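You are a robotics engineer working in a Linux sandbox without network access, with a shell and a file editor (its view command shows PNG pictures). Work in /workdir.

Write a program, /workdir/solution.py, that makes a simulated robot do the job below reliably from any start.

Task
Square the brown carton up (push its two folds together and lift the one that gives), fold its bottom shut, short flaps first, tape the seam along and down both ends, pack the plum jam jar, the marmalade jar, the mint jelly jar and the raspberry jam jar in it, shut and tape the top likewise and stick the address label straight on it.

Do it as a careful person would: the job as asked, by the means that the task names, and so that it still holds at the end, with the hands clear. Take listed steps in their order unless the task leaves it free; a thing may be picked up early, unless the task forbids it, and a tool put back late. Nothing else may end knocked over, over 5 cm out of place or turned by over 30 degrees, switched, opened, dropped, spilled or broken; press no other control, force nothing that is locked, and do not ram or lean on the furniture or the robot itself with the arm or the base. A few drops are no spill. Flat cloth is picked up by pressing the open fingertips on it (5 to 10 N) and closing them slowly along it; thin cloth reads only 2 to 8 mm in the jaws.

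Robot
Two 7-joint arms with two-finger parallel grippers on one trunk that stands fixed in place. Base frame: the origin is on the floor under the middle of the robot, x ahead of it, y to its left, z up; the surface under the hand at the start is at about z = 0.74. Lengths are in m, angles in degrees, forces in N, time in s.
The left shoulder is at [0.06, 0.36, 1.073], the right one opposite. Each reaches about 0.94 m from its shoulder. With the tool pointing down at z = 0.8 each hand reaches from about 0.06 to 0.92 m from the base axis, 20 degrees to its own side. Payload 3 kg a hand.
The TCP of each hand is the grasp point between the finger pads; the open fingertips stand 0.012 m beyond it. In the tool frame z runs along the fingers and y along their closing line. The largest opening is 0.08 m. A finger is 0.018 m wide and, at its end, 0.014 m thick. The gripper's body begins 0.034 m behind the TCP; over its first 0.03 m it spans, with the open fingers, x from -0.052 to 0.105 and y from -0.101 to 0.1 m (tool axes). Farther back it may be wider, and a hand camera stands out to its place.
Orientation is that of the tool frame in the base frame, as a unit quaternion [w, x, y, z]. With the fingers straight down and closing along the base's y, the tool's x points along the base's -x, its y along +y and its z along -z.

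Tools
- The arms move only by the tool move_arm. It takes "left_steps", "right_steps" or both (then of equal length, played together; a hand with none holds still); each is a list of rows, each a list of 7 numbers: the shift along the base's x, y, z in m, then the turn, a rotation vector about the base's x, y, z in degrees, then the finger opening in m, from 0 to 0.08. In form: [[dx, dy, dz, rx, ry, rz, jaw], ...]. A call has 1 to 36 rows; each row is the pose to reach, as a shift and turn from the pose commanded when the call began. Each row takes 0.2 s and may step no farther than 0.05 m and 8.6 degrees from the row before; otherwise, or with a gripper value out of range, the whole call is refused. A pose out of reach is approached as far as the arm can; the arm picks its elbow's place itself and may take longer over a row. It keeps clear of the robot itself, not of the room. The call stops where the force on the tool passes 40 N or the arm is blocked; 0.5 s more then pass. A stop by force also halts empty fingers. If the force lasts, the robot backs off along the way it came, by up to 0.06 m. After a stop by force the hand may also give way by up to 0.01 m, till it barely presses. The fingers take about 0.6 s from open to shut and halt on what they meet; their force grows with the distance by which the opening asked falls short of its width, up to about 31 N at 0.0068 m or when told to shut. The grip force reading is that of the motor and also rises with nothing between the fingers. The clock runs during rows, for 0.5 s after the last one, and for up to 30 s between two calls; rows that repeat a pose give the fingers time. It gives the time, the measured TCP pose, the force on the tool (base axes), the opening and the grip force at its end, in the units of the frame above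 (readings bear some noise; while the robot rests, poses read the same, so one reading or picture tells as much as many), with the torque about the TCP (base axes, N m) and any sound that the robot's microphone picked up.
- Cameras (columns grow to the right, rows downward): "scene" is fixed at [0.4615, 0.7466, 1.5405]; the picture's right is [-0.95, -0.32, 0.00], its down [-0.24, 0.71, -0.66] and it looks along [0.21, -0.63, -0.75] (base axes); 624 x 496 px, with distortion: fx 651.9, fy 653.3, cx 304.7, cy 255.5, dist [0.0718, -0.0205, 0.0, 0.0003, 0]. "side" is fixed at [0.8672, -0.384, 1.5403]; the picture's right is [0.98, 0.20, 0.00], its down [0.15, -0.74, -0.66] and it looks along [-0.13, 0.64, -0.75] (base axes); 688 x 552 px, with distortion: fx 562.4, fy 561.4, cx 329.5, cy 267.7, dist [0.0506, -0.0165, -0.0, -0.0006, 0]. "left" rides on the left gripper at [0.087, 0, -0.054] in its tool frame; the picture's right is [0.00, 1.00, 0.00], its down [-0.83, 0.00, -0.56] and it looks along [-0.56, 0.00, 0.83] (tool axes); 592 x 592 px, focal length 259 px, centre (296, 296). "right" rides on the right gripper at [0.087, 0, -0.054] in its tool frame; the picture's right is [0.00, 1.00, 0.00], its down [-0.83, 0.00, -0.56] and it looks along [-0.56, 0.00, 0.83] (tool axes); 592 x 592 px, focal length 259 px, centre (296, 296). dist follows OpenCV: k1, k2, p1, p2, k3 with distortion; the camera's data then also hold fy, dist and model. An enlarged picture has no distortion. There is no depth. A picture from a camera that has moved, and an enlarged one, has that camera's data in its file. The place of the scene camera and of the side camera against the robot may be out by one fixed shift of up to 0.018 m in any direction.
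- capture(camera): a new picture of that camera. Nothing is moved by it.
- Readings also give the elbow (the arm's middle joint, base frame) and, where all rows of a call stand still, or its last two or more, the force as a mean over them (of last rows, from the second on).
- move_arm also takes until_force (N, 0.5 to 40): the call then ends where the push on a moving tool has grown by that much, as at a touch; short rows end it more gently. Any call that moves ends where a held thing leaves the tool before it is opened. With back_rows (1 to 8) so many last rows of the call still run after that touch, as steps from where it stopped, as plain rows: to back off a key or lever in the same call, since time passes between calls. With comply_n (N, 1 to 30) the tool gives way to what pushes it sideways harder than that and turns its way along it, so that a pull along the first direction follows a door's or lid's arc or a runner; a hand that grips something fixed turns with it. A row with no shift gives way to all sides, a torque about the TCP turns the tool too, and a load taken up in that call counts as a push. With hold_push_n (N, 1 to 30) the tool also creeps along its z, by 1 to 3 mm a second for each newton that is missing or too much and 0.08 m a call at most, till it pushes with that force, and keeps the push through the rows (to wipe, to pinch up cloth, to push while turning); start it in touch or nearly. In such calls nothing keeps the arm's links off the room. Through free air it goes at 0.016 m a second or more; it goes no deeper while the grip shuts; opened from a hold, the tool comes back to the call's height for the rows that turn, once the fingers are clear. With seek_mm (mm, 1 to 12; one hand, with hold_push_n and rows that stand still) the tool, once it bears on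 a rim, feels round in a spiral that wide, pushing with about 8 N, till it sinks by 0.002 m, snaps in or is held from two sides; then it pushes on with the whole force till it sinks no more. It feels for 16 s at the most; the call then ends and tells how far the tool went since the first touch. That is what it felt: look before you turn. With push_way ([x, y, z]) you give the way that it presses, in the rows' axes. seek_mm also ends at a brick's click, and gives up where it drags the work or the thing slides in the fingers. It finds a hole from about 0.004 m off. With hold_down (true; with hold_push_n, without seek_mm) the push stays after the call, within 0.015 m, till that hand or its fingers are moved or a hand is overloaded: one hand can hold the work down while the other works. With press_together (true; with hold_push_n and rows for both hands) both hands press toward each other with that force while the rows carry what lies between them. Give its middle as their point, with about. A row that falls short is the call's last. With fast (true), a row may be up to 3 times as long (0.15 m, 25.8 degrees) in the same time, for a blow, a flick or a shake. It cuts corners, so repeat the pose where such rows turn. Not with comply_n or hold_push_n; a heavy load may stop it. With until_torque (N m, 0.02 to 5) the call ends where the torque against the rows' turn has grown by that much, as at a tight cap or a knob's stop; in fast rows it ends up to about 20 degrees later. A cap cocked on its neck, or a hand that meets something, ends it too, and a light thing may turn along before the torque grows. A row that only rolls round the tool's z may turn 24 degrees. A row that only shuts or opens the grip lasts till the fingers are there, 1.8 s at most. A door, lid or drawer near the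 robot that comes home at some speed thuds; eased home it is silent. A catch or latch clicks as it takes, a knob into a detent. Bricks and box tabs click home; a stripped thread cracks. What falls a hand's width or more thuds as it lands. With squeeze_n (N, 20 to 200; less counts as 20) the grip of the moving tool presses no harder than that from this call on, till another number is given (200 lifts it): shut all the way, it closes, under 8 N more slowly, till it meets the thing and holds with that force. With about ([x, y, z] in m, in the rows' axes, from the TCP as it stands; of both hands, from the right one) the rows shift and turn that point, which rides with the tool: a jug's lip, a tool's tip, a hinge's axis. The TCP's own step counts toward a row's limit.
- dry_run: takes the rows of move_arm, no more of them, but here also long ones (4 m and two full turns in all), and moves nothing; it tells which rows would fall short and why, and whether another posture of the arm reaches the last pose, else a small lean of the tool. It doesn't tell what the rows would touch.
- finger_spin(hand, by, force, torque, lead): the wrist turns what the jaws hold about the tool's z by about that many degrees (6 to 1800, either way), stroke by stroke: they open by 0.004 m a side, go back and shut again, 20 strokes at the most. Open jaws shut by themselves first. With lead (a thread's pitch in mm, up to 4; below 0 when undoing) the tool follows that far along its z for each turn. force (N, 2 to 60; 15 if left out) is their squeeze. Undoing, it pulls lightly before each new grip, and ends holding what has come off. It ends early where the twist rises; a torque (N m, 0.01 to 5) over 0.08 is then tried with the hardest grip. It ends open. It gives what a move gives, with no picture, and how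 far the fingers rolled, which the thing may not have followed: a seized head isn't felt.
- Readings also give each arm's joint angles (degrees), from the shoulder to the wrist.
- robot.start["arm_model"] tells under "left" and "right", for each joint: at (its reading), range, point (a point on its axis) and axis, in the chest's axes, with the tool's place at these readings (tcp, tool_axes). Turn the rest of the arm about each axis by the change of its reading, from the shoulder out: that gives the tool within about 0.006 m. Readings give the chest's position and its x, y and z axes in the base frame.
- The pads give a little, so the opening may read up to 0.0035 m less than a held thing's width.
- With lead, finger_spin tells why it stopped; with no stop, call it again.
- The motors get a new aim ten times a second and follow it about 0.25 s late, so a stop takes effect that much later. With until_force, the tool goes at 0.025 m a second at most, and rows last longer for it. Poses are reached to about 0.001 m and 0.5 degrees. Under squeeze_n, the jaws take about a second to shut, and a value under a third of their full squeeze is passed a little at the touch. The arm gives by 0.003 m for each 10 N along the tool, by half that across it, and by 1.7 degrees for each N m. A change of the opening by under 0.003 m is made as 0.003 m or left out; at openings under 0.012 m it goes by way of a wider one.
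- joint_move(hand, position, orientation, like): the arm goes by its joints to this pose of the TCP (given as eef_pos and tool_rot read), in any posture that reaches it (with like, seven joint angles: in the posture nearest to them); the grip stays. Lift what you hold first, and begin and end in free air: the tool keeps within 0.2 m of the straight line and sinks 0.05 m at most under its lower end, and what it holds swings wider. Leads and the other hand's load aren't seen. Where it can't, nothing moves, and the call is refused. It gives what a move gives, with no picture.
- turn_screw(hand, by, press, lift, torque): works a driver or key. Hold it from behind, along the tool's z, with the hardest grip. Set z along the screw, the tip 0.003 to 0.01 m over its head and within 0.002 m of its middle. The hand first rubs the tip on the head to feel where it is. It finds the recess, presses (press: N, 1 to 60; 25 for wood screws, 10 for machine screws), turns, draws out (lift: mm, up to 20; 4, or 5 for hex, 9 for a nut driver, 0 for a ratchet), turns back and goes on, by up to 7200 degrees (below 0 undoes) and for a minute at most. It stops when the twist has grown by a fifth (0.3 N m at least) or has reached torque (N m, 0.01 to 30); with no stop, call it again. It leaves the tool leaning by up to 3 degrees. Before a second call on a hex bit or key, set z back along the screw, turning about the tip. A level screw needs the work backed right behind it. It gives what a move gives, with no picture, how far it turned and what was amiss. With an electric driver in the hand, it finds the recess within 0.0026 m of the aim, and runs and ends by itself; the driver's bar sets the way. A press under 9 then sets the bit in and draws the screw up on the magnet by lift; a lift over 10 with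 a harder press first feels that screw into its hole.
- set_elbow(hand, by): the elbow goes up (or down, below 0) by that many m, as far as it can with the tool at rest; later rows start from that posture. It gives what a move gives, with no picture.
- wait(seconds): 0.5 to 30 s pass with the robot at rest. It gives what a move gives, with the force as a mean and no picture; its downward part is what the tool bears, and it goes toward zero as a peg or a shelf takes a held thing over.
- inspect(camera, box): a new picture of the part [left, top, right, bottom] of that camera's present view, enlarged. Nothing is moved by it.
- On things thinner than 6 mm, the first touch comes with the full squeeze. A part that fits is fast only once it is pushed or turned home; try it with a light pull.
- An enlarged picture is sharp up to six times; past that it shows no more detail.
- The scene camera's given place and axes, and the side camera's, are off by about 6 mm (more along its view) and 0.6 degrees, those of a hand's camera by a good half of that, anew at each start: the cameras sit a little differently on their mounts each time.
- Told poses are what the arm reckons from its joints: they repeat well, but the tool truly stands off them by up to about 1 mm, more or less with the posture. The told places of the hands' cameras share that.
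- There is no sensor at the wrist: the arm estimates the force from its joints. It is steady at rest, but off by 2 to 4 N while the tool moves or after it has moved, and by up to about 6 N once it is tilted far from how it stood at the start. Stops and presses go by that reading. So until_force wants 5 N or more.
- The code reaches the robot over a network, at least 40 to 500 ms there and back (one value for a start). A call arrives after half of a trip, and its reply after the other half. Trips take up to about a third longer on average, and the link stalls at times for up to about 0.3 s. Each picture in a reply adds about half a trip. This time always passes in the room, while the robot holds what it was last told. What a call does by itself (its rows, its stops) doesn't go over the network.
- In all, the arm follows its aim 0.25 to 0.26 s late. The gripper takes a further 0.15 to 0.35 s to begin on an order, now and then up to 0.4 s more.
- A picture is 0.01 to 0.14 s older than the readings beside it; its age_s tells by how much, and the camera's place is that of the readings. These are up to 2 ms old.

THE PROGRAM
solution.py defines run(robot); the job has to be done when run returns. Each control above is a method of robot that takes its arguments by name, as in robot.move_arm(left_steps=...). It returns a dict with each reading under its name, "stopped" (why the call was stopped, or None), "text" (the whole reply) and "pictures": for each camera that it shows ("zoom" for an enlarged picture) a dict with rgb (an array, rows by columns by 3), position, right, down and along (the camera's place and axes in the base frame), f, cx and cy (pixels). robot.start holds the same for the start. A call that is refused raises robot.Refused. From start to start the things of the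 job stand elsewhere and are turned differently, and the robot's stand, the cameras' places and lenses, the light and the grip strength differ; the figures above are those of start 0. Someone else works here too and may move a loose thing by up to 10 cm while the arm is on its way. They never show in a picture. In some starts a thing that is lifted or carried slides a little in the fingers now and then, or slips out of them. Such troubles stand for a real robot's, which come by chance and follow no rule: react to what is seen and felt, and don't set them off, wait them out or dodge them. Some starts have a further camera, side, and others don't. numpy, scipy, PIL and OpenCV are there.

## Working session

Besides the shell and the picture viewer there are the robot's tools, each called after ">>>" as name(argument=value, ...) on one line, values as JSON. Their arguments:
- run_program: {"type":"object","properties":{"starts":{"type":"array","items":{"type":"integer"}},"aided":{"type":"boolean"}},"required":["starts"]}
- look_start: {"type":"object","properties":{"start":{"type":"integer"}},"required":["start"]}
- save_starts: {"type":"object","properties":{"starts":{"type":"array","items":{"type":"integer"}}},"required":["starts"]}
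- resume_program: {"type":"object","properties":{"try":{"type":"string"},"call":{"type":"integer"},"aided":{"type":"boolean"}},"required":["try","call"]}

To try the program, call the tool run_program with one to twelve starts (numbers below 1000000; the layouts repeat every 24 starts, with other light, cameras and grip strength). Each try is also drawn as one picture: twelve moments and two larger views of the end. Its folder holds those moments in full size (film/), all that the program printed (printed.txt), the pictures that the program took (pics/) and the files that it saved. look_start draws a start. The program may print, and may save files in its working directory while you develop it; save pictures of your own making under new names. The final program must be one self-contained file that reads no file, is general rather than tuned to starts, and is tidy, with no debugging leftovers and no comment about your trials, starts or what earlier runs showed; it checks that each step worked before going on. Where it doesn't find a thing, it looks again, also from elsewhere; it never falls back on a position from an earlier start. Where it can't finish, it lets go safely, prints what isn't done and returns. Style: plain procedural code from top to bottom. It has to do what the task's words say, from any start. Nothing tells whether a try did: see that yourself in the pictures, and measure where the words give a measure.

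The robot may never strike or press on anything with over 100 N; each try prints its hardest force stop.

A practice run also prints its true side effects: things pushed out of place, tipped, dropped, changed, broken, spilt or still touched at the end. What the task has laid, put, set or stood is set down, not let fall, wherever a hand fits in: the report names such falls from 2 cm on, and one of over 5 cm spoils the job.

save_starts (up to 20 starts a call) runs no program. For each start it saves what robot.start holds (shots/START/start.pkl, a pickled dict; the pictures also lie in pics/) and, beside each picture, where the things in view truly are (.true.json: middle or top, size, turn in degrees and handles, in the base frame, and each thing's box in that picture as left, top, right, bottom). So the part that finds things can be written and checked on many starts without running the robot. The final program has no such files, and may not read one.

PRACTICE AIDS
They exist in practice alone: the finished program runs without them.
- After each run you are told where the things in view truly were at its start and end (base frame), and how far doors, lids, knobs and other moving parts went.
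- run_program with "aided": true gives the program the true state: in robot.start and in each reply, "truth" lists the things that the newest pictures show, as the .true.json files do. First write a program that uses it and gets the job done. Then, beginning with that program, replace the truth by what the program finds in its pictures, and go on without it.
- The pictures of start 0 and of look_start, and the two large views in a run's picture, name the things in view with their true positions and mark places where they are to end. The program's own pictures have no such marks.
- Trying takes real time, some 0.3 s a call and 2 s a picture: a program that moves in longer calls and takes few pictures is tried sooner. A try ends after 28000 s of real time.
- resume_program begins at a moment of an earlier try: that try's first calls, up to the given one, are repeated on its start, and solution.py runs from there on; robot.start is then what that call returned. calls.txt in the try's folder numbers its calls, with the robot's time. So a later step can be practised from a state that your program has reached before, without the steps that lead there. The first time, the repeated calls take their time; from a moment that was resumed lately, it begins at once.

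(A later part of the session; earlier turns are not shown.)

>>> run_program(starts=[1202,1210,1206,1217,1211,1201,1213,1212,1207,1204], aided=false)

```text
start 1202: the program ran to its end; ended at 925 s after 395 calls; force stops 0; side effects: none; picture: runs/114_start1202/film.png
truly, at the start (base frame, m): brown carton middle [0.705, 0.109, 0.742], turned -75.0 degrees; plum jam jar middle [0.6, 0.309, 0.773], turned -86.0 degrees; brown carton inside top [0.665, 0.098, 0.813], turned -75.0 degrees; marmalade jar middle [0.618, 0.404, 0.773], turned -75.0 degrees; mint jelly jar middle [0.69, 0.278, 0.773], turned -77.0 degrees; raspberry jam jar middle [0.706, 0.387, 0.773], turned -81.0 degrees; address label middle [0.806, 0.346, 0.815], turned -90.0 degrees; brown carton back bottom flap middle [0.66, -0.048, 0.751], turned to 0.0 degrees (shut 90.0, open 0.0); brown carton front bottom flap middle [0.624, 0.087, 0.742], turned to 0.0 degrees (shut 90.0, open 0.0); brown carton left bottom flap middle [0.62, 0.117, 0.748], turned to 0.0 degrees (shut 90.0, open 0.0); brown carton back wall middle [0.741, -0.027, 0.751], turned to 178.0 degrees (shut 90.0, open 0.0); brown carton left wall middle [0.698, 0.138, 0.748], turned to 2.0 degrees (shut 90.0, open 0.0); brown carton back top flap middle [0.822, -0.006, 0.751], turned to 0.0 degrees (shut 90.0, open 0.0); brown carton front top flap middle [0.786, 0.13, 0.742], turned to 0.0 degrees (shut 90.0, open 0.0); brown carton left top flap middle [0.775, 0.158, 0.748], turned to 0.0 degrees (shut 90.0, open 0.0); pressing block middle [0.28, 0.64, 0.758], turned 0.0 degrees
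truly, at the end (base frame, m): brown carton middle [0.647, 0.094, 0.79], turned -9.0 degrees; plum jam jar middle [0.681, -0.015, 0.781], turned -94.0 degrees; brown carton inside top [0.636, 0.023, 0.748], turned -9.0 degrees; marmalade jar middle [0.586, -0.002, 0.781], turned -103.0 degrees; mint jelly jar middle [0.687, 0.045, 0.781], turned -56.0 degrees; raspberry jam jar middle [0.595, 0.06, 0.781], turned -59.0 degrees; address label middle [0.644, 0.055, 0.84], turned -98.0 degrees
truly, parts that move: brown carton back bottom flap turns from 90 (shut) to 0 (open) degrees: 0 at the start, -89.8 to 90.3 on the way, 90 at the end; brown carton front bottom flap turns from 90 (shut) to 0 (open) degrees: 0 at the start, -89.3 to 90.4 on the way, 90 at the end; brown carton left bottom flap turns from 90 (shut) to 0 (open) degrees: 0 at the start, 0 to 111.3 on the way, 89.7 at the end; brown carton back wall turns from 90 (shut) to 0 (open) degrees: 178 at the start, 45.7 to 178 on the way, 92.7 at the end; brown carton left wall turns from 90 (shut) to 0 (open) degrees: 2 at the start, 2 to 134.3 on the way, 87.3 at the end; brown carton back top flap turns from 90 (shut) to 0 (open) degrees: 0 at the start, -89.4 to 90.4 on the way, 90.2 at the end; brown carton front top flap turns from 90 (shut) to 0 (open) degrees: 0 at the start, -88.5 to 90.3 on the way, 90.2 at the end; brown carton left top flap turns from 90 (shut) to 0 (open) degrees: 0 at the start, -91 to 100.4 on the way, 89.9 at the end

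start 1210: the program ran to its end; ended at 962 s after 404 calls; force stops 0; side effects: none; picture: runs/114_start1210/film.png
truly, at the start (base frame, m): brown carton middle [0.659, 0.077, 0.742], turned -56.0 degrees; plum jam jar middle [0.609, 0.312, 0.773], turned -84.0 degrees; brown carton inside top [0.624, 0.054, 0.813], turned -56.0 degrees; marmalade jar middle [0.601, 0.403, 0.773], turned -83.0 degrees; mint jelly jar middle [0.688, 0.307, 0.773], turned -77.0 degrees; raspberry jam jar middle [0.713, 0.408, 0.773], turned -69.0 degrees; address label middle [0.824, 0.33, 0.815], turned -58.0 degrees; brown carton left bottom flap middle [0.576, 0.057, 0.748], turned to 0.0 degrees (shut 90.0, open 0.0); brown carton front bottom flap middle [0.59, 0.03, 0.742], turned to 0.0 degrees (shut 90.0, open 0.0); brown carton left wall middle [0.642, 0.102, 0.748], turned to 2.0 degrees (shut 90.0, open 0.0); brown carton back bottom flap middle [0.669, -0.085, 0.751], turned to 0.0 degrees (shut 90.0, open 0.0); pressing block middle [0.28, 0.64, 0.758], turned 0.0 degrees; brown carton right bottom flap middle [0.689, -0.108, 0.744], turned to -0.0 degrees (shut 90.0, open 0.0); brown carton back wall middle [0.738, -0.038, 0.751], turned to 178.0 degrees (shut 90.0, open 0.0); brown carton left top flap middle [0.708, 0.147, 0.748], turned to 0.0 degrees (shut 90.0, open 0.0); brown carton right wall middle [0.755, -0.063, 0.744], turned to 2.0 degrees (shut 90.0, open 0.0)
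truly, at the end (base frame, m): brown carton middle [0.631, 0.118, 0.79], turned -4.0 degrees; plum jam jar middle [0.675, 0.01, 0.781], turned -128.0 degrees; brown carton inside top [0.626, 0.047, 0.748], turned -4.0 degrees; marmalade jar middle [0.579, 0.017, 0.781], turned -77.0 degrees; mint jelly jar middle [0.681, 0.074, 0.781], turned -51.0 degrees; raspberry jam jar middle [0.584, 0.081, 0.781], turned -43.0 degrees; address label middle [0.632, 0.08, 0.84], turned -94.0 degrees; pressing block middle [0.28, 0.64, 0.758], turned 0.0 degrees
truly, parts that move: brown carton left bottom flap turns from 90 (shut) to 0 (open) degrees: 0 at the start, 0 to 111.6 on the way, 89.7 at the end; brown carton front bottom flap turns from 90 (shut) to 0 (open) degrees: 0 at the start, -88.6 to 90.4 on the way, 90 at the end; brown carton left wall turns from 90 (shut) to 0 (open) degrees: 2 at the start, 2 to 133.9 on the way, 87.3 at the end; brown carton back bottom flap turns from 90 (shut) to 0 (open) degrees: 0 at the start, -89.1 to 90.3 on the way, 90 at the end; brown carton right bottom flap turns from 90 (shut) to 0 (open) degrees: -0 at the start, -0.4 to 110.5 on the way, 89.7 at the end; brown carton back wall turns from 90 (shut) to 0 (open) degrees: 178 at the start, 46.1 to 178 on the way, 92.7 at the end; brown carton left top flap turns from 90 (shut) to 0 (open) degrees: 0 at the start, -94.4 to 99.2 on the way, 89.9 at the end; brown carton right wall turns from 90 (shut) to 0 (open) degrees: 2 at the start, 2 to 133.9 on the way, 87.3 at the end

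start 1206: the program ran to its end; ended at 892 s after 422 calls; force stops 0; side effects: none; picture: runs/114_start1206/film.png
truly, at the start (base frame, m): brown carton middle [0.689, 0.123, 0.742], turned -63.0 degrees; plum jam jar middle [0.601, 0.315, 0.773], turned -106.0 degrees; brown carton inside top [0.652, 0.104, 0.813], turned -63.0 degrees; marmalade jar middle [0.599, 0.412, 0.773], turned -81.0 degrees; mint jelly jar middle [0.708, 0.313, 0.773], turned -93.0 degrees; raspberry jam jar middle [0.721, 0.408, 0.773], turned -64.0 degrees; address label middle [0.83, 0.325, 0.815], turned -56.0 degrees; brown carton left bottom flap middle [0.604, 0.113, 0.748], turned to 0.0 degrees (shut 90.0, open 0.0); brown carton front bottom flap middle [0.615, 0.084, 0.742], turned to 0.0 degrees (shut 90.0, open 0.0); pressing block middle [0.28, 0.64, 0.758], turned 0.0 degrees; brown carton back bottom flap middle [0.679, -0.04, 0.751], turned to 0.0 degrees (shut 90.0, open 0.0); brown carton left wall middle [0.675, 0.15, 0.748], turned to 2.0 degrees (shut 90.0, open 0.0); brown carton right bottom flap middle [0.696, -0.065, 0.744], turned to -0.0 degrees (shut 90.0, open 0.0); brown carton back wall middle [0.753, -0.001, 0.751], turned to 178.0 degrees (shut 90.0, open 0.0); brown carton right wall middle [0.767, -0.028, 0.744], turned to 2.0 degrees (shut 90.0, open 0.0); brown carton left top flap middle [0.746, 0.186, 0.748], turned to 0.0 degrees (shut 90.0, open 0.0)
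truly, at the end (base frame, m): brown carton middle [0.64, 0.115, 0.79], turned -8.0 degrees; plum jam jar middle [0.679, 0.008, 0.781], turned -103.0 degrees; brown carton inside top [0.63, 0.044, 0.748], turned -8.0 degrees; marmalade jar middle [0.583, 0.019, 0.781], turned -78.0 degrees; mint jelly jar middle [0.684, 0.07, 0.781], turned -70.0 degrees; raspberry jam jar middle [0.592, 0.083, 0.781], turned -42.0 degrees; address label middle [0.641, 0.078, 0.84], turned -98.0 degrees; pressing block middle [0.28, 0.64, 0.758], turned 0.0 degrees
truly, parts that move: brown carton left bottom flap turns from 90 (shut) to 0 (open) degrees: 0 at the start, 0 to 109.1 on the way, 89.7 at the end; brown carton front bottom flap turns from 90 (shut) to 0 (open) degrees: 0 at the start, -89 to 90.4 on the way, 90 at the end; brown carton back bottom flap turns from 90 (shut) to 0 (open) degrees: 0 at the start, -88.3 to 90.3 on the way, 90 at the end; brown carton left wall turns from 90 (shut) to 0 (open) degrees: 2 at the start, 2 to 134.1 on the way, 87.2 at the end; brown carton right bottom flap turns from 90 (shut) to 0 (open) degrees: -0 at the start, -0.6 to 109.6 on the way, 89.7 at the end; brown carton back wall turns from 90 (shut) to 0 (open) degrees: 178 at the start, 45.9 to 178 on the way, 92.8 at the end; brown carton right wall turns from 90 (shut) to 0 (open) degrees: 2 at the start, 2 to 134.1 on the way, 87.2 at the end; brown carton left top flap turns from 90 (shut) to 0 (open) degrees: 0 at the start, -93.5 to 99.2 on the way, 89.9 at the end

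start 1217: the program ran to its end; ended at 875 s after 397 calls; force stops 0; side effects: none; picture: runs/114_start1217/film.png
truly, at the start (base frame, m): brown carton middle [0.74, 0.12, 0.742], turned -90.0 degrees; plum jam jar middle [0.615, 0.32, 0.773], turned -100.0 degrees; brown carton inside top [0.698, 0.12, 0.813], turned -90.0 degrees; marmalade jar middle [0.615, 0.405, 0.773], turned -88.0 degrees; mint jelly jar middle [0.7, 0.32, 0.773], turned -76.0 degrees; raspberry jam jar middle [0.7, 0.405, 0.773], turned -64.0 degrees; address label middle [0.808, 0.37, 0.815], turned -90.0 degrees; brown carton back bottom flap middle [0.656, -0.02, 0.751], turned to 0.0 degrees (shut 90.0, open 0.0); brown carton right bottom flap middle [0.66, -0.05, 0.744], turned to -0.0 degrees (shut 90.0, open 0.0); brown carton front bottom flap middle [0.656, 0.12, 0.742], turned to 0.0 degrees (shut 90.0, open 0.0); brown carton left bottom flap middle [0.66, 0.15, 0.748], turned to 0.0 degrees (shut 90.0, open 0.0); brown carton back wall middle [0.74, -0.02, 0.751], turned to 178.0 degrees (shut 90.0, open 0.0); brown carton right wall middle [0.74, -0.051, 0.744], turned to 2.0 degrees (shut 90.0, open 0.0); brown carton left wall middle [0.74, 0.15, 0.748], turned to 2.0 degrees (shut 90.0, open 0.0); label feeder middle [0.841, 0.37, 0.777], turned -90.0 degrees
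truly, at the end (base frame, m): brown carton middle [0.645, 0.113, 0.79], turned -8.0 degrees; plum jam jar middle [0.682, 0.006, 0.781], turned -147.0 degrees; marmalade jar middle [0.59, 0.017, 0.781], turned -102.0 degrees; mint jelly jar middle [0.692, 0.067, 0.781], turned -53.0 degrees; raspberry jam jar middle [0.595, 0.08, 0.781], turned -41.0 degrees; address label middle [0.645, 0.076, 0.84], turned -97.0 degrees
truly, parts that move: brown carton back bottom flap turns from 90 (shut) to 0 (open) degrees: 0 at the start, -88.9 to 90.3 on the way, 90 at the end; brown carton right bottom flap turns from 90 (shut) to 0 (open) degrees: -0 at the start, -0.5 to 111.9 on the way, 89.7 at the end; brown carton front bottom flap turns from 90 (shut) to 0 (open) degrees: 0 at the start, -90.3 to 90.4 on the way, 90 at the end; brown carton left bottom flap turns from 90 (shut) to 0 (open) degrees: 0 at the start, 0 to 112.3 on the way, 89.7 at the end; brown carton back wall turns from 90 (shut) to 0 (open) degrees: 178 at the start, 46.4 to 178 on the way, 92.8 at the end; brown carton right wall turns from 90 (shut) to 0 (open) degrees: 2 at the start, 2 to 133.6 on the way, 87.2 at the end; brown carton left wall turns from 90 (shut) to 0 (open) degrees: 2 at the start, 2 to 133.6 on the way, 87.2 at the end; brown carton left top flap turns from 90 (shut) to 0 (open) degrees: 0 at the start, -93 to 100.1 on the way, 89.9 at the end

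start 1211: the program ran to its end; ended at 990 s after 425 calls; force stops 0; side effects: none; picture: runs/114_start1211/film.png
truly, at the start (base frame, m): brown carton middle [0.691, 0.069, 0.742], turned -103.0 degrees; plum jam jar middle [0.622, 0.31, 0.773], turned -87.0 degrees; brown carton inside top [0.65, 0.078, 0.813], turned -103.0 degrees; marmalade jar middle [0.605, 0.454, 0.773], turned -76.0 degrees; mint jelly jar middle [0.712, 0.299, 0.773], turned -109.0 degrees; raspberry jam jar middle [0.694, 0.428, 0.773], turned -69.0 degrees; address label middle [0.848, 0.343, 0.815], turned -104.0 degrees; brown carton back bottom flap middle [0.578, -0.049, 0.751], turned to 0.0 degrees (shut 90.0, open 0.0); brown carton right bottom flap middle [0.575, -0.079, 0.744], turned to -0.0 degrees (shut 90.0, open 0.0); brown carton front bottom flap middle [0.61, 0.088, 0.742], turned to 0.0 degrees (shut 90.0, open 0.0); brown carton left bottom flap middle [0.62, 0.116, 0.748], turned to 0.0 degrees (shut 90.0, open 0.0); brown carton back wall middle [0.66, -0.068, 0.751], turned to 178.0 degrees (shut 90.0, open 0.0); brown carton right wall middle [0.653, -0.097, 0.744], turned to 2.0 degrees (shut 90.0, open 0.0); brown carton left wall middle [0.698, 0.098, 0.748], turned to 2.0 degrees (shut 90.0, open 0.0); brown carton back top flap middle [0.742, -0.087, 0.751], turned to 0.0 degrees (shut 90.0, open 0.0); brown carton right top flap middle [0.731, -0.115, 0.744], turned to -0.0 degrees (shut 90.0, open 0.0)
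truly, at the end (base frame, m): brown carton middle [0.641, 0.117, 0.79], turned -5.0 degrees; plum jam jar middle [0.683, 0.011, 0.781], turned -111.0 degrees; brown carton inside top [0.635, 0.045, 0.748], turned -5.0 degrees; marmalade jar middle [0.589, 0.018, 0.781], turned -89.0 degrees; mint jelly jar middle [0.684, 0.072, 0.781], turned -84.0 degrees; raspberry jam jar middle [0.592, 0.08, 0.781], turned -44.0 degrees; address label middle [0.64, 0.08, 0.84], turned -95.0 degrees
truly, parts that move: brown carton back bottom flap turns from 90 (shut) to 0 (open) degrees: 0 at the start, -89.5 to 90.3 on the way, 90 at the end; brown carton right bottom flap turns from 90 (shut) to 0 (open) degrees: -0 at the start, -0.2 to 111.5 on the way, 89.7 at the end; brown carton front bottom flap turns from 90 (shut) to 0 (open) degrees: 0 at the start, -89.3 to 90.4 on the way, 90 at the end; brown carton left bottom flap turns from 90 (shut) to 0 (open) degrees: 0 at the start, 0 to 111.1 on the way, 89.7 at the end; brown carton back wall turns from 90 (shut) to 0 (open) degrees: 178 at the start, 45.7 to 178 on the way, 91.6 at the end; brown carton right wall turns from 90 (shut) to 0 (open) degrees: 2 at the start, 2 to 134.3 on the way, 88.4 at the end; brown carton left wall turns from 90 (shut) to 0 (open) degrees: 2 at the start, 2 to 134.3 on the way, 88.4 at the end; brown carton back top flap turns from 90 (shut) to 0 (open) degrees: 0 at the start, -88.1 to 90.4 on the way, 90.2 at the end
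Trouble while packing the jars: stopped in row 5 (left hand): the held thing left the tool; the commanded pose is now the measured one.

start 1201: the program ran to its end; ended at 852 s after 380 calls; force stops 0; side effects: none; picture: runs/114_start1201/film.png
truly, at the start (base frame, m): brown carton middle [0.721, 0.101, 0.742], turned -106.0 degrees; plum jam jar middle [0.608, 0.306, 0.773], turned -110.0 degrees; brown carton inside top [0.68, 0.113, 0.813], turned -106.0 degrees; marmalade jar middle [0.595, 0.445, 0.773], turned -72.0 degrees; mint jelly jar middle [0.713, 0.305, 0.773], turned -44.0 degrees; raspberry jam jar middle [0.694, 0.443, 0.773], turned -74.0 degrees; address label middle [0.828, 0.434, 0.815], turned -122.0 degrees; brown carton back bottom flap middle [0.603, -0.011, 0.751], turned to 0.0 degrees (shut 90.0, open 0.0); brown carton right bottom flap middle [0.598, -0.041, 0.744], turned to -0.0 degrees (shut 90.0, open 0.0); brown carton right wall middle [0.675, -0.063, 0.744], turned to 2.0 degrees (shut 90.0, open 0.0); brown carton back wall middle [0.683, -0.033, 0.751], turned to 178.0 degrees (shut 90.0, open 0.0); brown carton front bottom flap middle [0.64, 0.124, 0.742], turned to 0.0 degrees (shut 90.0, open 0.0); brown carton left bottom flap middle [0.652, 0.152, 0.748], turned to 0.0 degrees (shut 90.0, open 0.0)
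truly, at the end (base frame, m): brown carton middle [0.647, 0.106, 0.79], turned -9.0 degrees; plum jam jar middle [0.68, -0.003, 0.781], turned -109.0 degrees; brown carton inside top [0.635, 0.035, 0.748], turned -9.0 degrees; marmalade jar middle [0.585, 0.011, 0.781], turned -69.0 degrees; mint jelly jar middle [0.687, 0.057, 0.781], turned -19.0 degrees; raspberry jam jar middle [0.865, 0.589, 0.766], turned 58.0 degrees; address label middle [0.828, 0.434, 0.815], turned -122.0 degrees; pressing block middle [0.28, 0.64, 0.758], turned 0.0 degrees; brown carton front top flap middle [0.651, 0.134, 0.86], turned to -51.7 degrees (shut 90.0, open 0.0)
truly, parts that move: brown carton back bottom flap turns from 90 (shut) to 0 (open) degrees: 0 at the start, -88.7 to 90.3 on the way, 90.2 at the end; brown carton right bottom flap turns from 90 (shut) to 0 (open) degrees: -0 at the start, -0.2 to 110.3 on the way, 89.8 at the end; brown carton right wall turns from 90 (shut) to 0 (open) degrees: 2 at the start, 2 to 134.1 on the way, 87.3 at the end; brown carton back wall turns from 90 (shut) to 0 (open) degrees: 178 at the start, 45.9 to 178 on the way, 92.7 at the end; brown carton front bottom flap turns from 90 (shut) to 0 (open) degrees: 0 at the start, -89.4 to 90.4 on the way, 90.2 at the end; brown carton left bottom flap turns from 90 (shut) to 0 (open) degrees: 0 at the start, 0 to 111.8 on the way, 89.9 at the end; brown carton left wall turns from 90 (shut) to 0 (open) degrees: 2 at the start, 2 to 134.1 on the way, 87.3 at the end; brown carton right top flap turns from 90 (shut) to 0 (open) degrees: -0 at the start, -103.1 to -0 on the way, -60.3 at the end
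Trouble while packing the jars: the raspberry jam jar was missed.
Trouble while packing the jars: stopped in row 6 (left hand): the held thing left the tool; the commanded pose is now the measured one.
Trouble while packing the jars: the left hand cannot reach its pose.
Trouble while packing the jars: the left hand cannot reach its pose.
Trouble while packing the jars: the left hand cannot reach its pose.
Trouble while packing the jars: the left hand cannot reach its pose.
Not done: packing the jars, folding the top shut, taping the top, sticking the label on

start 1213: the program ran to its end; ended at 1488 s after 570 calls; force stops 1, the hardest at 40 N; side effects: none; picture: runs/114_start1213/film.png
truly, at the start (base frame, m): brown carton middle [0.699, 0.12, 0.742], turned -93.0 degrees; plum jam jar middle [0.592, 0.283, 0.773], turned -108.0 degrees; brown carton inside top [0.656, 0.122, 0.813], turned -93.0 degrees; marmalade jar middle [0.61, 0.427, 0.773], turned -96.0 degrees; mint jelly jar middle [0.68, 0.285, 0.773], turned -90.0 degrees; raspberry jam jar middle [0.707, 0.442, 0.773], turned -62.0 degrees; address label middle [0.818, 0.339, 0.815], turned -73.0 degrees; brown carton back bottom flap middle [0.608, -0.016, 0.751], turned to 0.0 degrees (shut 90.0, open 0.0); brown carton right bottom flap middle [0.611, -0.046, 0.744], turned to -0.0 degrees (shut 90.0, open 0.0); brown carton back wall middle [0.692, -0.02, 0.751], turned to 178.0 degrees (shut 90.0, open 0.0); brown carton right wall middle [0.691, -0.05, 0.744], turned to 2.0 degrees (shut 90.0, open 0.0); brown carton back top flap middle [0.776, -0.024, 0.751], turned to 0.0 degrees (shut 90.0, open 0.0); brown carton right top flap middle [0.771, -0.054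, 0.744], turned to -0.0 degrees (shut 90.0, open 0.0); brown carton front bottom flap middle [0.615, 0.124, 0.742], turned to 0.0 degrees (shut 90.0, open 0.0); brown carton left bottom flap middle [0.62, 0.154, 0.748], turned to 0.0 degrees (shut 90.0, open 0.0); brown carton left wall middle [0.7, 0.15, 0.748], turned to 2.0 degrees (shut 90.0, open 0.0)
truly, at the end (base frame, m): brown carton middle [0.649, 0.108, 0.79], turned -8.0 degrees; plum jam jar middle [0.684, -0.002, 0.781], turned -156.0 degrees; brown carton inside top [0.639, 0.037, 0.748], turned -8.0 degrees; marmalade jar middle [0.588, 0.012, 0.781], turned -93.0 degrees; mint jelly jar middle [0.691, 0.06, 0.781], turned -70.0 degrees; raspberry jam jar middle [0.597, 0.073, 0.781], turned -84.0 degrees; address label middle [0.647, 0.069, 0.84], turned -98.0 degrees; pressing block middle [0.28, 0.64, 0.758], turned 0.0 degrees
truly, parts that move: brown carton back bottom flap turns from 90 (shut) to 0 (open) degrees: 0 at the start, -89.1 to 90.3 on the way, 90 at the end; brown carton right bottom flap turns from 90 (shut) to 0 (open) degrees: -0 at the start, -0 to 111.1 on the way, 89.7 at the end; brown carton back wall turns from 90 (shut) to 0 (open) degrees: 178 at the start, 46 to 178 on the way, 91.8 at the end; brown carton right wall turns from 90 (shut) to 0 (open) degrees: 2 at the start, 2 to 134 on the way, 88.2 at the end; brown carton back top flap turns from 90 (shut) to 0 (open) degrees: 0 at the start, -89.2 to 90.4 on the way, 90.2 at the end; brown carton right top flap turns from 90 (shut) to 0 (open) degrees: -0 at the start, -101.3 to 99.5 on the way, 89.8 at the end; brown carton front bottom flap turns from 90 (shut) to 0 (open) degrees: 0 at the start, -89 to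 90.4 on the way, 90 at the end; brown carton left bottom flap turns from 90 (shut) to 0 (open) degrees: 0 at the start, 0 to 111.7 on the way, 89.7 at the end
Trouble while taping the bottom: stopped in row 8 (right hand): the held thing left the tool; the commanded pose is now the measured one.
Trouble while turning the carton over: stopped in row 4 (left hand): the force on the tool passed its limit at 40 N (the readings are from after the stop); the commanded pose is now the measured one.
Trouble while packing the jars: stopped in row 6 (left hand): the held thing left the tool; the commanded pose is now the measured one.
Trouble while packing the jars: the left arm cannot change its posture: it found no way there; nothing moved.

start 1212: the program ran to its end; ended at 929 s after 398 calls; force stops 0; side effects: none; picture: runs/114_start1212/film.png
truly, at the start (base frame, m): brown carton middle [0.692, 0.126, 0.742], turned -83.0 degrees; plum jam jar middle [0.614, 0.334, 0.773], turned -90.0 degrees; brown carton inside top [0.65, 0.121, 0.813], turned -83.0 degrees; marmalade jar middle [0.614, 0.409, 0.773], turned -84.0 degrees; mint jelly jar middle [0.692, 0.286, 0.773], turned -104.0 degrees; raspberry jam jar middle [0.73, 0.366, 0.773], turned -75.0 degrees; address label middle [0.865, 0.36, 0.815], turned -103.0 degrees; brown carton back bottom flap middle [0.626, -0.023, 0.751], turned to 0.0 degrees (shut 90.0, open 0.0); brown carton right bottom flap middle [0.633, -0.053, 0.744], turned to -0.0 degrees (shut 90.0, open 0.0); brown carton back wall middle [0.709, -0.013, 0.751], turned to 178.0 degrees (shut 90.0, open 0.0); brown carton right wall middle [0.713, -0.043, 0.744], turned to 2.0 degrees (shut 90.0, open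 0.0); brown carton front bottom flap middle [0.609, 0.116, 0.742], turned to 0.0 degrees (shut 90.0, open 0.0); brown carton left bottom flap middle [0.609, 0.146, 0.748], turned to 0.0 degrees (shut 90.0, open 0.0); brown carton left wall middle [0.688, 0.156, 0.748], turned to 2.0 degrees (shut 90.0, open 0.0); brown carton back top flap middle [0.792, -0.003, 0.751], turned to 0.0 degrees (shut 90.0, open 0.0); pressing block middle [0.28, 0.64, 0.758], turned 0.0 degrees
truly, at the end (base frame, m): brown carton middle [0.647, 0.109, 0.79], turned -8.0 degrees; plum jam jar middle [0.684, 0.001, 0.781], turned -88.0 degrees; brown carton inside top [0.637, 0.038, 0.748], turned -8.0 degrees; marmalade jar middle [0.59, 0.012, 0.781], turned -82.0 degrees; mint jelly jar middle [0.693, 0.066, 0.781], turned -71.0 degrees; raspberry jam jar middle [0.598, 0.078, 0.781], turned -52.0 degrees; address label middle [0.648, 0.072, 0.84], turned -98.0 degrees; pressing block middle [0.28, 0.64, 0.758], turned 0.0 degrees
truly, parts that move: brown carton back bottom flap turns from 90 (shut) to 0 (open) degrees: 0 at the start, -89.7 to 90.3 on the way, 90 at the end; brown carton right bottom flap turns from 90 (shut) to 0 (open) degrees: -0 at the start, -0.1 to 110.1 on the way, 89.7 at the end; brown carton back wall turns from 90 (shut) to 0 (open) degrees: 178 at the start, 46 to 178 on the way, 92.8 at the end; brown carton right wall turns from 90 (shut) to 0 (open) degrees: 2 at the start, 2 to 134 on the way, 87.2 at the end; brown carton front bottom flap turns from 90 (shut) to 0 (open) degrees: 0 at the start, -89 to 90.4 on the way, 90 at the end; brown carton left bottom flap turns from 90 (shut) to 0 (open) degrees: 0 at the start, 0 to 111.8 on the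 way, 89.7 at the end; brown carton left wall turns from 90 (shut) to 0 (open) degrees: 2 at the start, 2 to 134 on the way, 87.2 at the end; brown carton back top flap turns from 90 (shut) to 0 (open) degrees: 0 at the start, -88.7 to 90.4 on the way, 90.2 at the end

start 1207: the program ran to its end; ended at 960 s after 394 calls; force stops 0; side effects: none; picture: runs/114_start1207/film.png
truly, at the start (base frame, m): brown carton middle [0.725, 0.112, 0.742], turned -90.0 degrees; plum jam jar middle [0.61, 0.319, 0.773], turned -90.0 degrees; brown carton inside top [0.683, 0.112, 0.813], turned -90.0 degrees; marmalade jar middle [0.62, 0.425, 0.773], turned -95.0 degrees; mint jelly jar middle [0.727, 0.308, 0.773], turned -54.0 degrees; raspberry jam jar middle [0.731, 0.436, 0.773], turned -84.0 degrees; address label middle [0.837, 0.303, 0.815], turned -85.0 degrees; pressing block middle [0.28, 0.64, 0.758], turned 0.0 degrees; pressing block middle [0.195, 0.65, 0.758], turned 0.0 degrees; brown carton back bottom flap middle [0.643, -0.028, 0.751], turned to 0.0 degrees (shut 90.0, open 0.0); brown carton right bottom flap middle [0.647, -0.058, 0.744], turned to -0.0 degrees (shut 90.0, open 0.0); brown carton front bottom flap middle [0.641, 0.112, 0.742], turned to 0.0 degrees (shut 90.0, open 0.0); brown carton left bottom flap middle [0.645, 0.142, 0.748], turned to 0.0 degrees (shut 90.0, open 0.0); brown carton back wall middle [0.726, -0.028, 0.751], turned to 178.0 degrees (shut 90.0, open 0.0); brown carton right wall middle [0.727, -0.058, 0.744], turned to 2.0 degrees (shut 90.0, open 0.0); basket hoop middle [0.285, 0.81, 0.75], turned 0.0 degrees
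truly, at the end (base frame, m): brown carton middle [0.641, 0.114, 0.79], turned -5.0 degrees; plum jam jar middle [0.681, 0.008, 0.781], turned -84.0 degrees; brown carton inside top [0.635, 0.043, 0.748], turned -5.0 degrees; marmalade jar middle [0.587, 0.016, 0.781], turned -90.0 degrees; mint jelly jar middle [0.686, 0.067, 0.781], turned -30.0 degrees; raspberry jam jar middle [0.592, 0.077, 0.781], turned -59.0 degrees; address label middle [0.64, 0.075, 0.84], turned -95.0 degrees; pressing block middle [0.28, 0.64, 0.758], turned 0.0 degrees
truly, parts that move: brown carton back bottom flap turns from 90 (shut) to 0 (open) degrees: 0 at the start, -89.4 to 90.3 on the way, 90 at the end; brown carton right bottom flap turns from 90 (shut) to 0 (open) degrees: -0 at the start, -0.3 to 112.2 on the way, 89.7 at the end; brown carton front bottom flap turns from 90 (shut) to 0 (open) degrees: 0 at the start, -89.7 to 90.4 on the way, 90 at the end; brown carton left bottom flap turns from 90 (shut) to 0 (open) degrees: 0 at the start, 0 to 113.2 on the way, 89.7 at the end; brown carton back wall turns from 90 (shut) to 0 (open) degrees: 178 at the start, 46 to 178 on the way, 92.7 at the end; brown carton right wall turns from 90 (shut) to 0 (open) degrees: 2 at the start, 2 to 134 on the way, 87.3 at the end; brown carton left wall turns from 90 (shut) to 0 (open) degrees: 2 at the start, 2 to 134 on the way, 87.3 at the end; brown carton left top flap turns from 90 (shut) to 0 (open) degrees: 0 at the start, -93.5 to 101.7 on the way, 89.9 at the end

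start 1204: the program ran to its end; ended at 854 s after 402 calls; force stops 0; side effects: none; picture: runs/114_start1204/film.png
truly, at the start (base frame, m): brown carton middle [0.665, 0.106, 0.742], turned -73.0 degrees; plum jam jar middle [0.612, 0.321, 0.773], turned -81.0 degrees; brown carton inside top [0.625, 0.093, 0.813], turned -73.0 degrees; marmalade jar middle [0.612, 0.409, 0.773], turned -108.0 degrees; mint jelly jar middle [0.712, 0.279, 0.773], turned -79.0 degrees; raspberry jam jar middle [0.719, 0.43, 0.773], turned -84.0 degrees; address label middle [0.825, 0.388, 0.815], turned -116.0 degrees; brown carton left bottom flap middle [0.58, 0.111, 0.748], turned to 0.0 degrees (shut 90.0, open 0.0); brown carton front bottom flap middle [0.585, 0.081, 0.742], turned to 0.0 degrees (shut 90.0, open 0.0); brown carton back bottom flap middle [0.626, -0.053, 0.751], turned to 0.0 degrees (shut 90.0, open 0.0); brown carton left wall middle [0.656, 0.134, 0.748], turned to 2.0 degrees (shut 90.0, open 0.0); brown carton back wall middle [0.706, -0.028, 0.751], turned to 178.0 degrees (shut 90.0, open 0.0); pressing block middle [0.28, 0.64, 0.758], turned 0.0 degrees; brown carton left top flap middle [0.732, 0.158, 0.748], turned to 0.0 degrees (shut 90.0, open 0.0); brown carton front top flap middle [0.745, 0.13, 0.742], turned to 0.0 degrees (shut 90.0, open 0.0); brown carton back top flap middle [0.786, -0.003, 0.751], turned to 0.0 degrees (shut 90.0, open 0.0)
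truly, at the end (base frame, m): brown carton middle [0.65, 0.099, 0.79], turned -9.0 degrees; plum jam jar middle [0.681, -0.009, 0.781], turned -81.0 degrees; brown carton inside top [0.638, 0.029, 0.748], turned -9.0 degrees; marmalade jar middle [0.59, 0.007, 0.781], turned -108.0 degrees; mint jelly jar middle [0.689, 0.051, 0.781], turned -71.0 degrees; raspberry jam jar middle [0.599, 0.067, 0.781], turned -60.0 degrees; address label middle [0.646, 0.062, 0.84], turned -99.0 degrees; pressing block middle [0.28, 0.64, 0.758], turned 0.0 degrees
truly, parts that move: brown carton left bottom flap turns from 90 (shut) to 0 (open) degrees: 0 at the start, 0 to 111.9 on the way, 89.7 at the end; brown carton front bottom flap turns from 90 (shut) to 0 (open) degrees: 0 at the start, -89.3 to 90.4 on the way, 90 at the end; brown carton back bottom flap turns from 90 (shut) to 0 (open) degrees: 0 at the start, -89.3 to 90.3 on the way, 90 at the end; brown carton left wall turns from 90 (shut) to 0 (open) degrees: 2 at the start, 2 to 133.8 on the way, 87.3 at the end; brown carton back wall turns from 90 (shut) to 0 (open) degrees: 178 at the start, 46.2 to 178 on the way, 92.7 at the end; brown carton left top flap turns from 90 (shut) to 0 (open) degrees: 0 at the start, -93.2 to 99.4 on the way, 89.9 at the end; brown carton front top flap turns from 90 (shut) to 0 (open) degrees: 0 at the start, -89.3 to 90.3 on the way, 90.2 at the end; brown carton back top flap turns from 90 (shut) to 0 (open) degrees: 0 at the start, -89.4 to 90.4 on the way, 90.2 at the end
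```

```bash
cd /workdir; python3 - <<'E'
import glob,json,os
r='/workdir/runs/114_start1213'
L=[l.split() for l in open(r+'/calls.txt')]
print(' '.join(f"{l[0]}{l[-1][0] if l[-1]!='move_arm' else ''}@{float(l[1]):.0f}" for l in L if l[0].isdigit() and 120<int(l[0])<470 and l[-1]!='move_arm'))
print(' '.join(os.path.basename(p)[:5] for p in sorted(glob.glob(r+'/pics/*.png'))[34:]))
E
python3 ver.py 114
```

```text
121j@329 125c@338 137j@367 139c@372 140c@373 143c@378 144c@379 147c@385 148c@386 151j@402 161j@433 163c@437 164c@438 167c@444 168c@445 170j@458 174c@466 178c@478 180c@484 193j@528 195c@532 196c@533 199c@542 200j@548 202c@550 205j@559 207j@565 211c@574 215c@586 217c@592 230j@635 232c@640 233c@640 236c@649 237j@655 239c@657 240j@662 242c@664 243j@668 244j@672 254j@691 255j@694 257c@697 258c@698 259j@702 260j@706 267j@727 268j@731 270c@734 271c@735 273j@743 281c@762 282c@763 285w@778 290c@786 291c@787 293j@793 297w@810 304j@826 306c@830 307c@830 311c@837 315c@844 323c@862 324c@863 328c@871 332c@878 340c@896 341c@897 345c@906 349c@913 356j@935 358c@937 359c@938 363c@947 373j@969 375c@972 376c@972 380c@982 384c@989 386c@992 389c@997 406j@1046 408c@1050 409c@1051 412c@1057 414c@1060 417c@1064 425j@1090 430j@1105 434c@1114 438c@1121 445j@1141 447c@1143 448c@1144 453w@1170 458c@1182 459c@1183 465w@1210
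174_r 177_l 178_r 182_l 183_r 200_l 201_r 204_l 205_r 212_r 217_r 219_r 236_l 237_r 240_r 243_r 253_r 257_r 260_r 276_l 277_r 280_r 283_r 287_r 302_l 303_r 316_l 317_r 328_l 329_r 338_l 339_r 355_l 356_r 360_l 364_r 373_l 374_r 378_l 382_r 390_l 391_r 395_l 400_r 409_l 410_r 414_l 427_l 428_r 432_l 436_l 438_l 441_l 462_l 463_r 466_l 468_l 472_l 489_l 494_r 503_l 504_r 515_l 516_r 527_l 528_r 543_l 544_r 551_r 555_r 557_r 573_l 574_r 577_r 580_r 583_r 589_l 607_l 608_r 623_l 624_r
```

View /workdir/v/a.png

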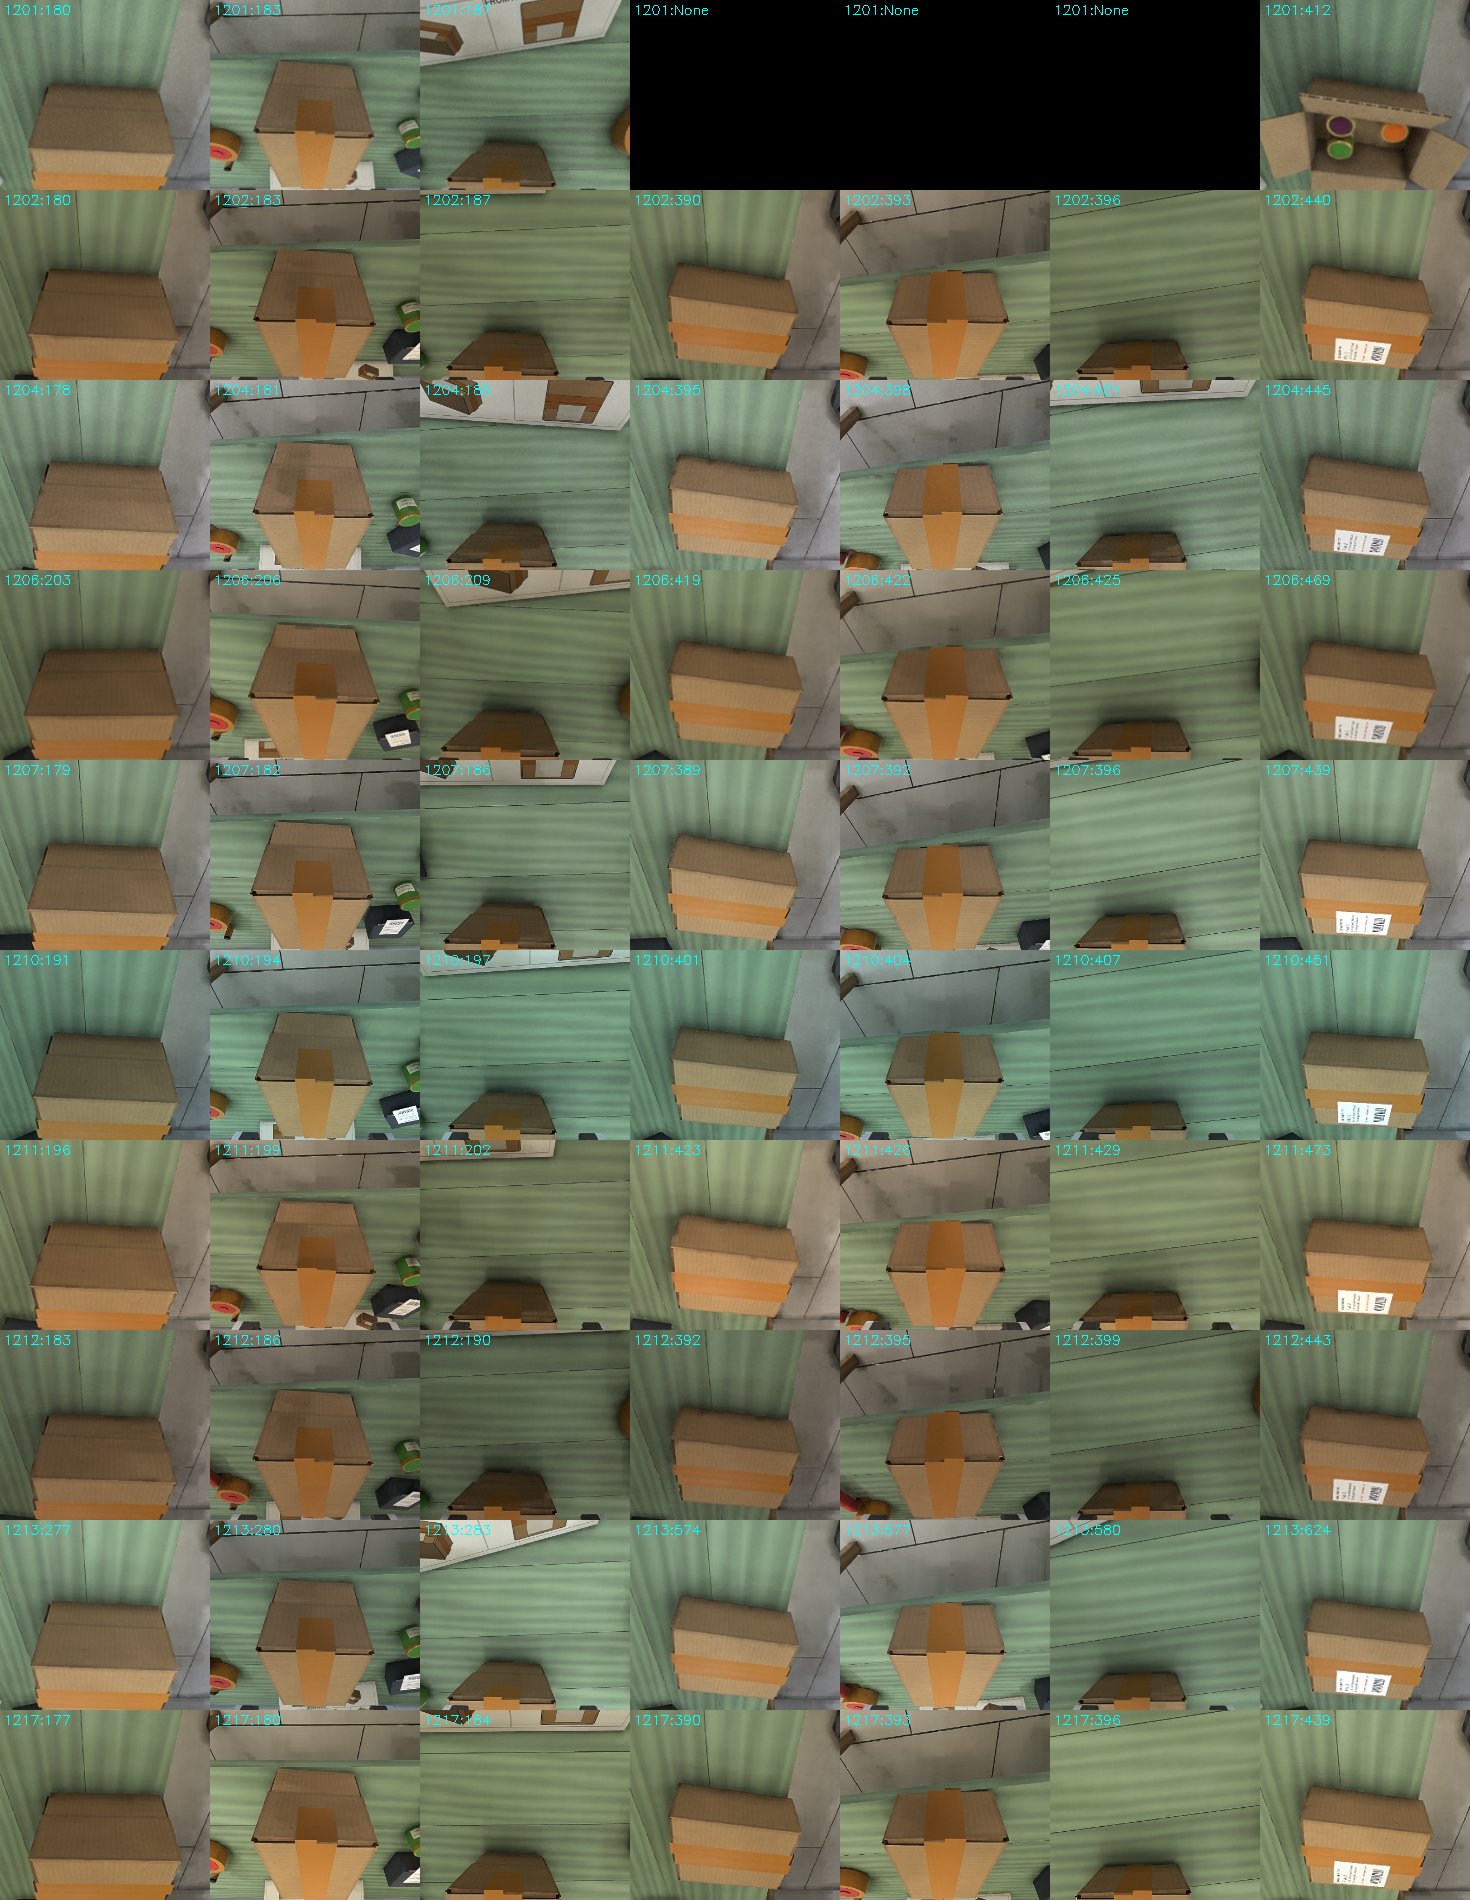

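```bash
cd /workdir && cat > probe.py <<'E'
def run(robot):
    print([l for l in robot.start["text"].split("\n") if l[:7] in ("right_e", "right_w", "left_ee", "left_wi", "left_jo", "left_el", "stopped")])
    for c in ("scene", "side", "left"):
        try: r = robot.capture(camera=c)
        except robot.Refused: pass
E
cp probe.py solution.py; sed -n '243,256p' runs/114_start1213/calls.txt | tr '\n' ';'; echo; sed -n '389,432p' runs/114_start1213/calls.txt | tr '\n' ';' | sed 's/ s move_arm//g'
```

```text
243 668.3 s joint_move;244 671.7 s joint_move;245 673.8 s move_arm;246 675.6 s move_arm;247 677.3 s move_arm;248 679.1 s move_arm;249 680.7 s move_arm;250 682.7 s move_arm;251 684.4 s move_arm;252 686.2 s move_arm;253 687.7 s move_arm;254 691.1 s joint_move;255 694.4 s joint_move;256 696.5 s move_arm;
389 996.6 s capture;390 1001.1;391 1006.0;392 1008.7;393 1012.1;394 1014.1;395 1016.4;396 1018.6;397 1025.2;398 1030.4;399 1032.2;400 1033.8;401 1035.4;402 1037.2;403 1038.8;404 1040.6;405 1042.6;406 1045.6 s joint_move;407 1049.3;408 1049.8 s capture;409 1050.7 s capture;410 1052.5;411 1056.2;412 1056.7 s capture;413 1059.1;414 1059.6 s capture;415 1061.2;416 1063.7;417 1064.3 s capture;418 1068.7;419 1071.8;420 1074.5;421 1077.9;422 1079.9;423 1082.2;424 1084.6;425 1090.0 s joint_move;426 1092.0;427 1095.5;428 1097.5;429 1100.1;430 1104.9 s joint_move;431 1108.4;432 1111.1;
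```

>>> resume_program(try="114_start1213", call=245, aided=true)

```text
start 1213: the program ran to its end; ended at 676 s after 3 calls; force stops 1, the hardest at 40 N; side effects: none; picture: runs/115_start1213/film.png
truly, at the start (base frame, m): brown carton middle [0.699, 0.12, 0.742], turned -93.0 degrees; plum jam jar middle [0.592, 0.283, 0.773], turned -108.0 degrees; brown carton inside top [0.656, 0.122, 0.813], turned -93.0 degrees; marmalade jar middle [0.61, 0.427, 0.773], turned -96.0 degrees; mint jelly jar middle [0.68, 0.285, 0.773], turned -90.0 degrees; raspberry jam jar middle [0.707, 0.442, 0.773], turned -62.0 degrees; address label middle [0.818, 0.339, 0.815], turned -73.0 degrees; brown carton back bottom flap middle [0.608, -0.016, 0.751], turned to 0.0 degrees (shut 90.0, open 0.0); brown carton right bottom flap middle [0.611, -0.046, 0.744], turned to -0.0 degrees (shut 90.0, open 0.0); brown carton back wall middle [0.692, -0.02, 0.751], turned to 178.0 degrees (shut 90.0, open 0.0); brown carton right wall middle [0.691, -0.05, 0.744], turned to 2.0 degrees (shut 90.0, open 0.0); brown carton back top flap middle [0.776, -0.024, 0.751], turned to 0.0 degrees (shut 90.0, open 0.0); brown carton right top flap middle [0.771, -0.054, 0.744], turned to -0.0 degrees (shut 90.0, open 0.0); brown carton front bottom flap middle [0.615, 0.124, 0.742], turned to 0.0 degrees (shut 90.0, open 0.0); brown carton left bottom flap middle [0.62, 0.154, 0.748], turned to 0.0 degrees (shut 90.0, open 0.0); brown carton left wall middle [0.7, 0.15, 0.748], turned to 2.0 degrees (shut 90.0, open 0.0)
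truly, at the end (base frame, m): brown carton middle [0.657, 0.118, 0.859], turned 177.0 degrees; plum jam jar middle [0.592, 0.283, 0.773], turned -108.0 degrees; brown carton inside top [0.653, 0.046, 0.901], turned 177.0 degrees; marmalade jar middle [0.61, 0.427, 0.773], turned -96.0 degrees; raspberry jam jar middle [0.707, 0.442, 0.773], turned -62.0 degrees; address label middle [0.818, 0.339, 0.815], turned -73.0 degrees; brown carton back wall middle [0.646, -0.026, 0.859], turned to 91.8 degrees (shut 90.0, open 0.0); brown carton back bottom flap middle [0.647, 0.01, 0.907], turned to 90.3 degrees (shut 90.0, open 0.0); brown carton front bottom flap middle [0.655, 0.082, 0.907], turned to 90.3 degrees (shut 90.0, open 0.0); brown carton back top flap middle [0.646, -0.025, 0.775], turned to 1.4 degrees (shut 90.0, open 0.0); brown carton front top flap middle [0.656, 0.117, 0.775], turned to 0.9 degrees (shut 90.0, open 0.0); brown carton right bottom flap middle [0.585, 0.048, 0.903], turned to 90.0 degrees (shut 90.0, open 0.0); brown carton right wall middle [0.549, 0.05, 0.859], turned to 88.2 degrees (shut 90.0, open 0.0); brown carton left bottom flap middle [0.717, 0.044, 0.903], turned to 90.0 degrees (shut 90.0, open 0.0); brown carton right top flap middle [0.549, 0.051, 0.779], turned to -0.0 degrees (shut 90.0, open 0.0); brown carton left wall middle [0.753, 0.041, 0.859], turned to 88.2 degrees (shut 90.0, open 0.0)
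truly, parts that move: brown carton back bottom flap turns from 90 (shut) to 0 (open) degrees: 0 at the start, -89.1 to 90.3 on the way, 90.3 at the end; brown carton right bottom flap turns from 90 (shut) to 0 (open) degrees: -0 at the start, -0 to 111.1 on the way, 90 at the end; brown carton back wall turns from 90 (shut) to 0 (open) degrees: 178 at the start, 46 to 178 on the way, 91.8 at the end; brown carton right wall turns from 90 (shut) to 0 (open) degrees: 2 at the start, 2 to 134 on the way, 88.2 at the end; brown carton back top flap turns from 90 (shut) to 0 (open) degrees: 0 at the start, -1.3 to 1.8 on the way, 1.4 at the end; brown carton right top flap turns from 90 (shut) to 0 (open) degrees: -0 at the start, -0 to -0 on the way, -0 at the end; brown carton front bottom flap turns from 90 (shut) to 0 (open) degrees: 0 at the start, -89 to 90.4 on the way, 90.3 at the end; brown carton left bottom flap turns from 90 (shut) to 0 (open) degrees: 0 at the start, 0 to 111.7 on the way, 90 at the end
['left_eef_pos: [0.6242, 0.1533, 0.8714]', 'left_width: 0.04', 'left_joint angles: [9.0, 36.0, -7.4, 116.7, 96.1, 82.0, -17.2]', 'left_elbow: [0.311, 0.3311, 1.28]', 'right_eef_pos: [0.6155, -0.0602, 0.871]', 'right_width: 0.04', 'right_elbow: [0.311, -0.3452, 1.2809]', 'stopped in row 4 (left hand): the force on the tool passed its limit at 40 N (the readings are from after the stop); the commanded pose is now the measured one']
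```

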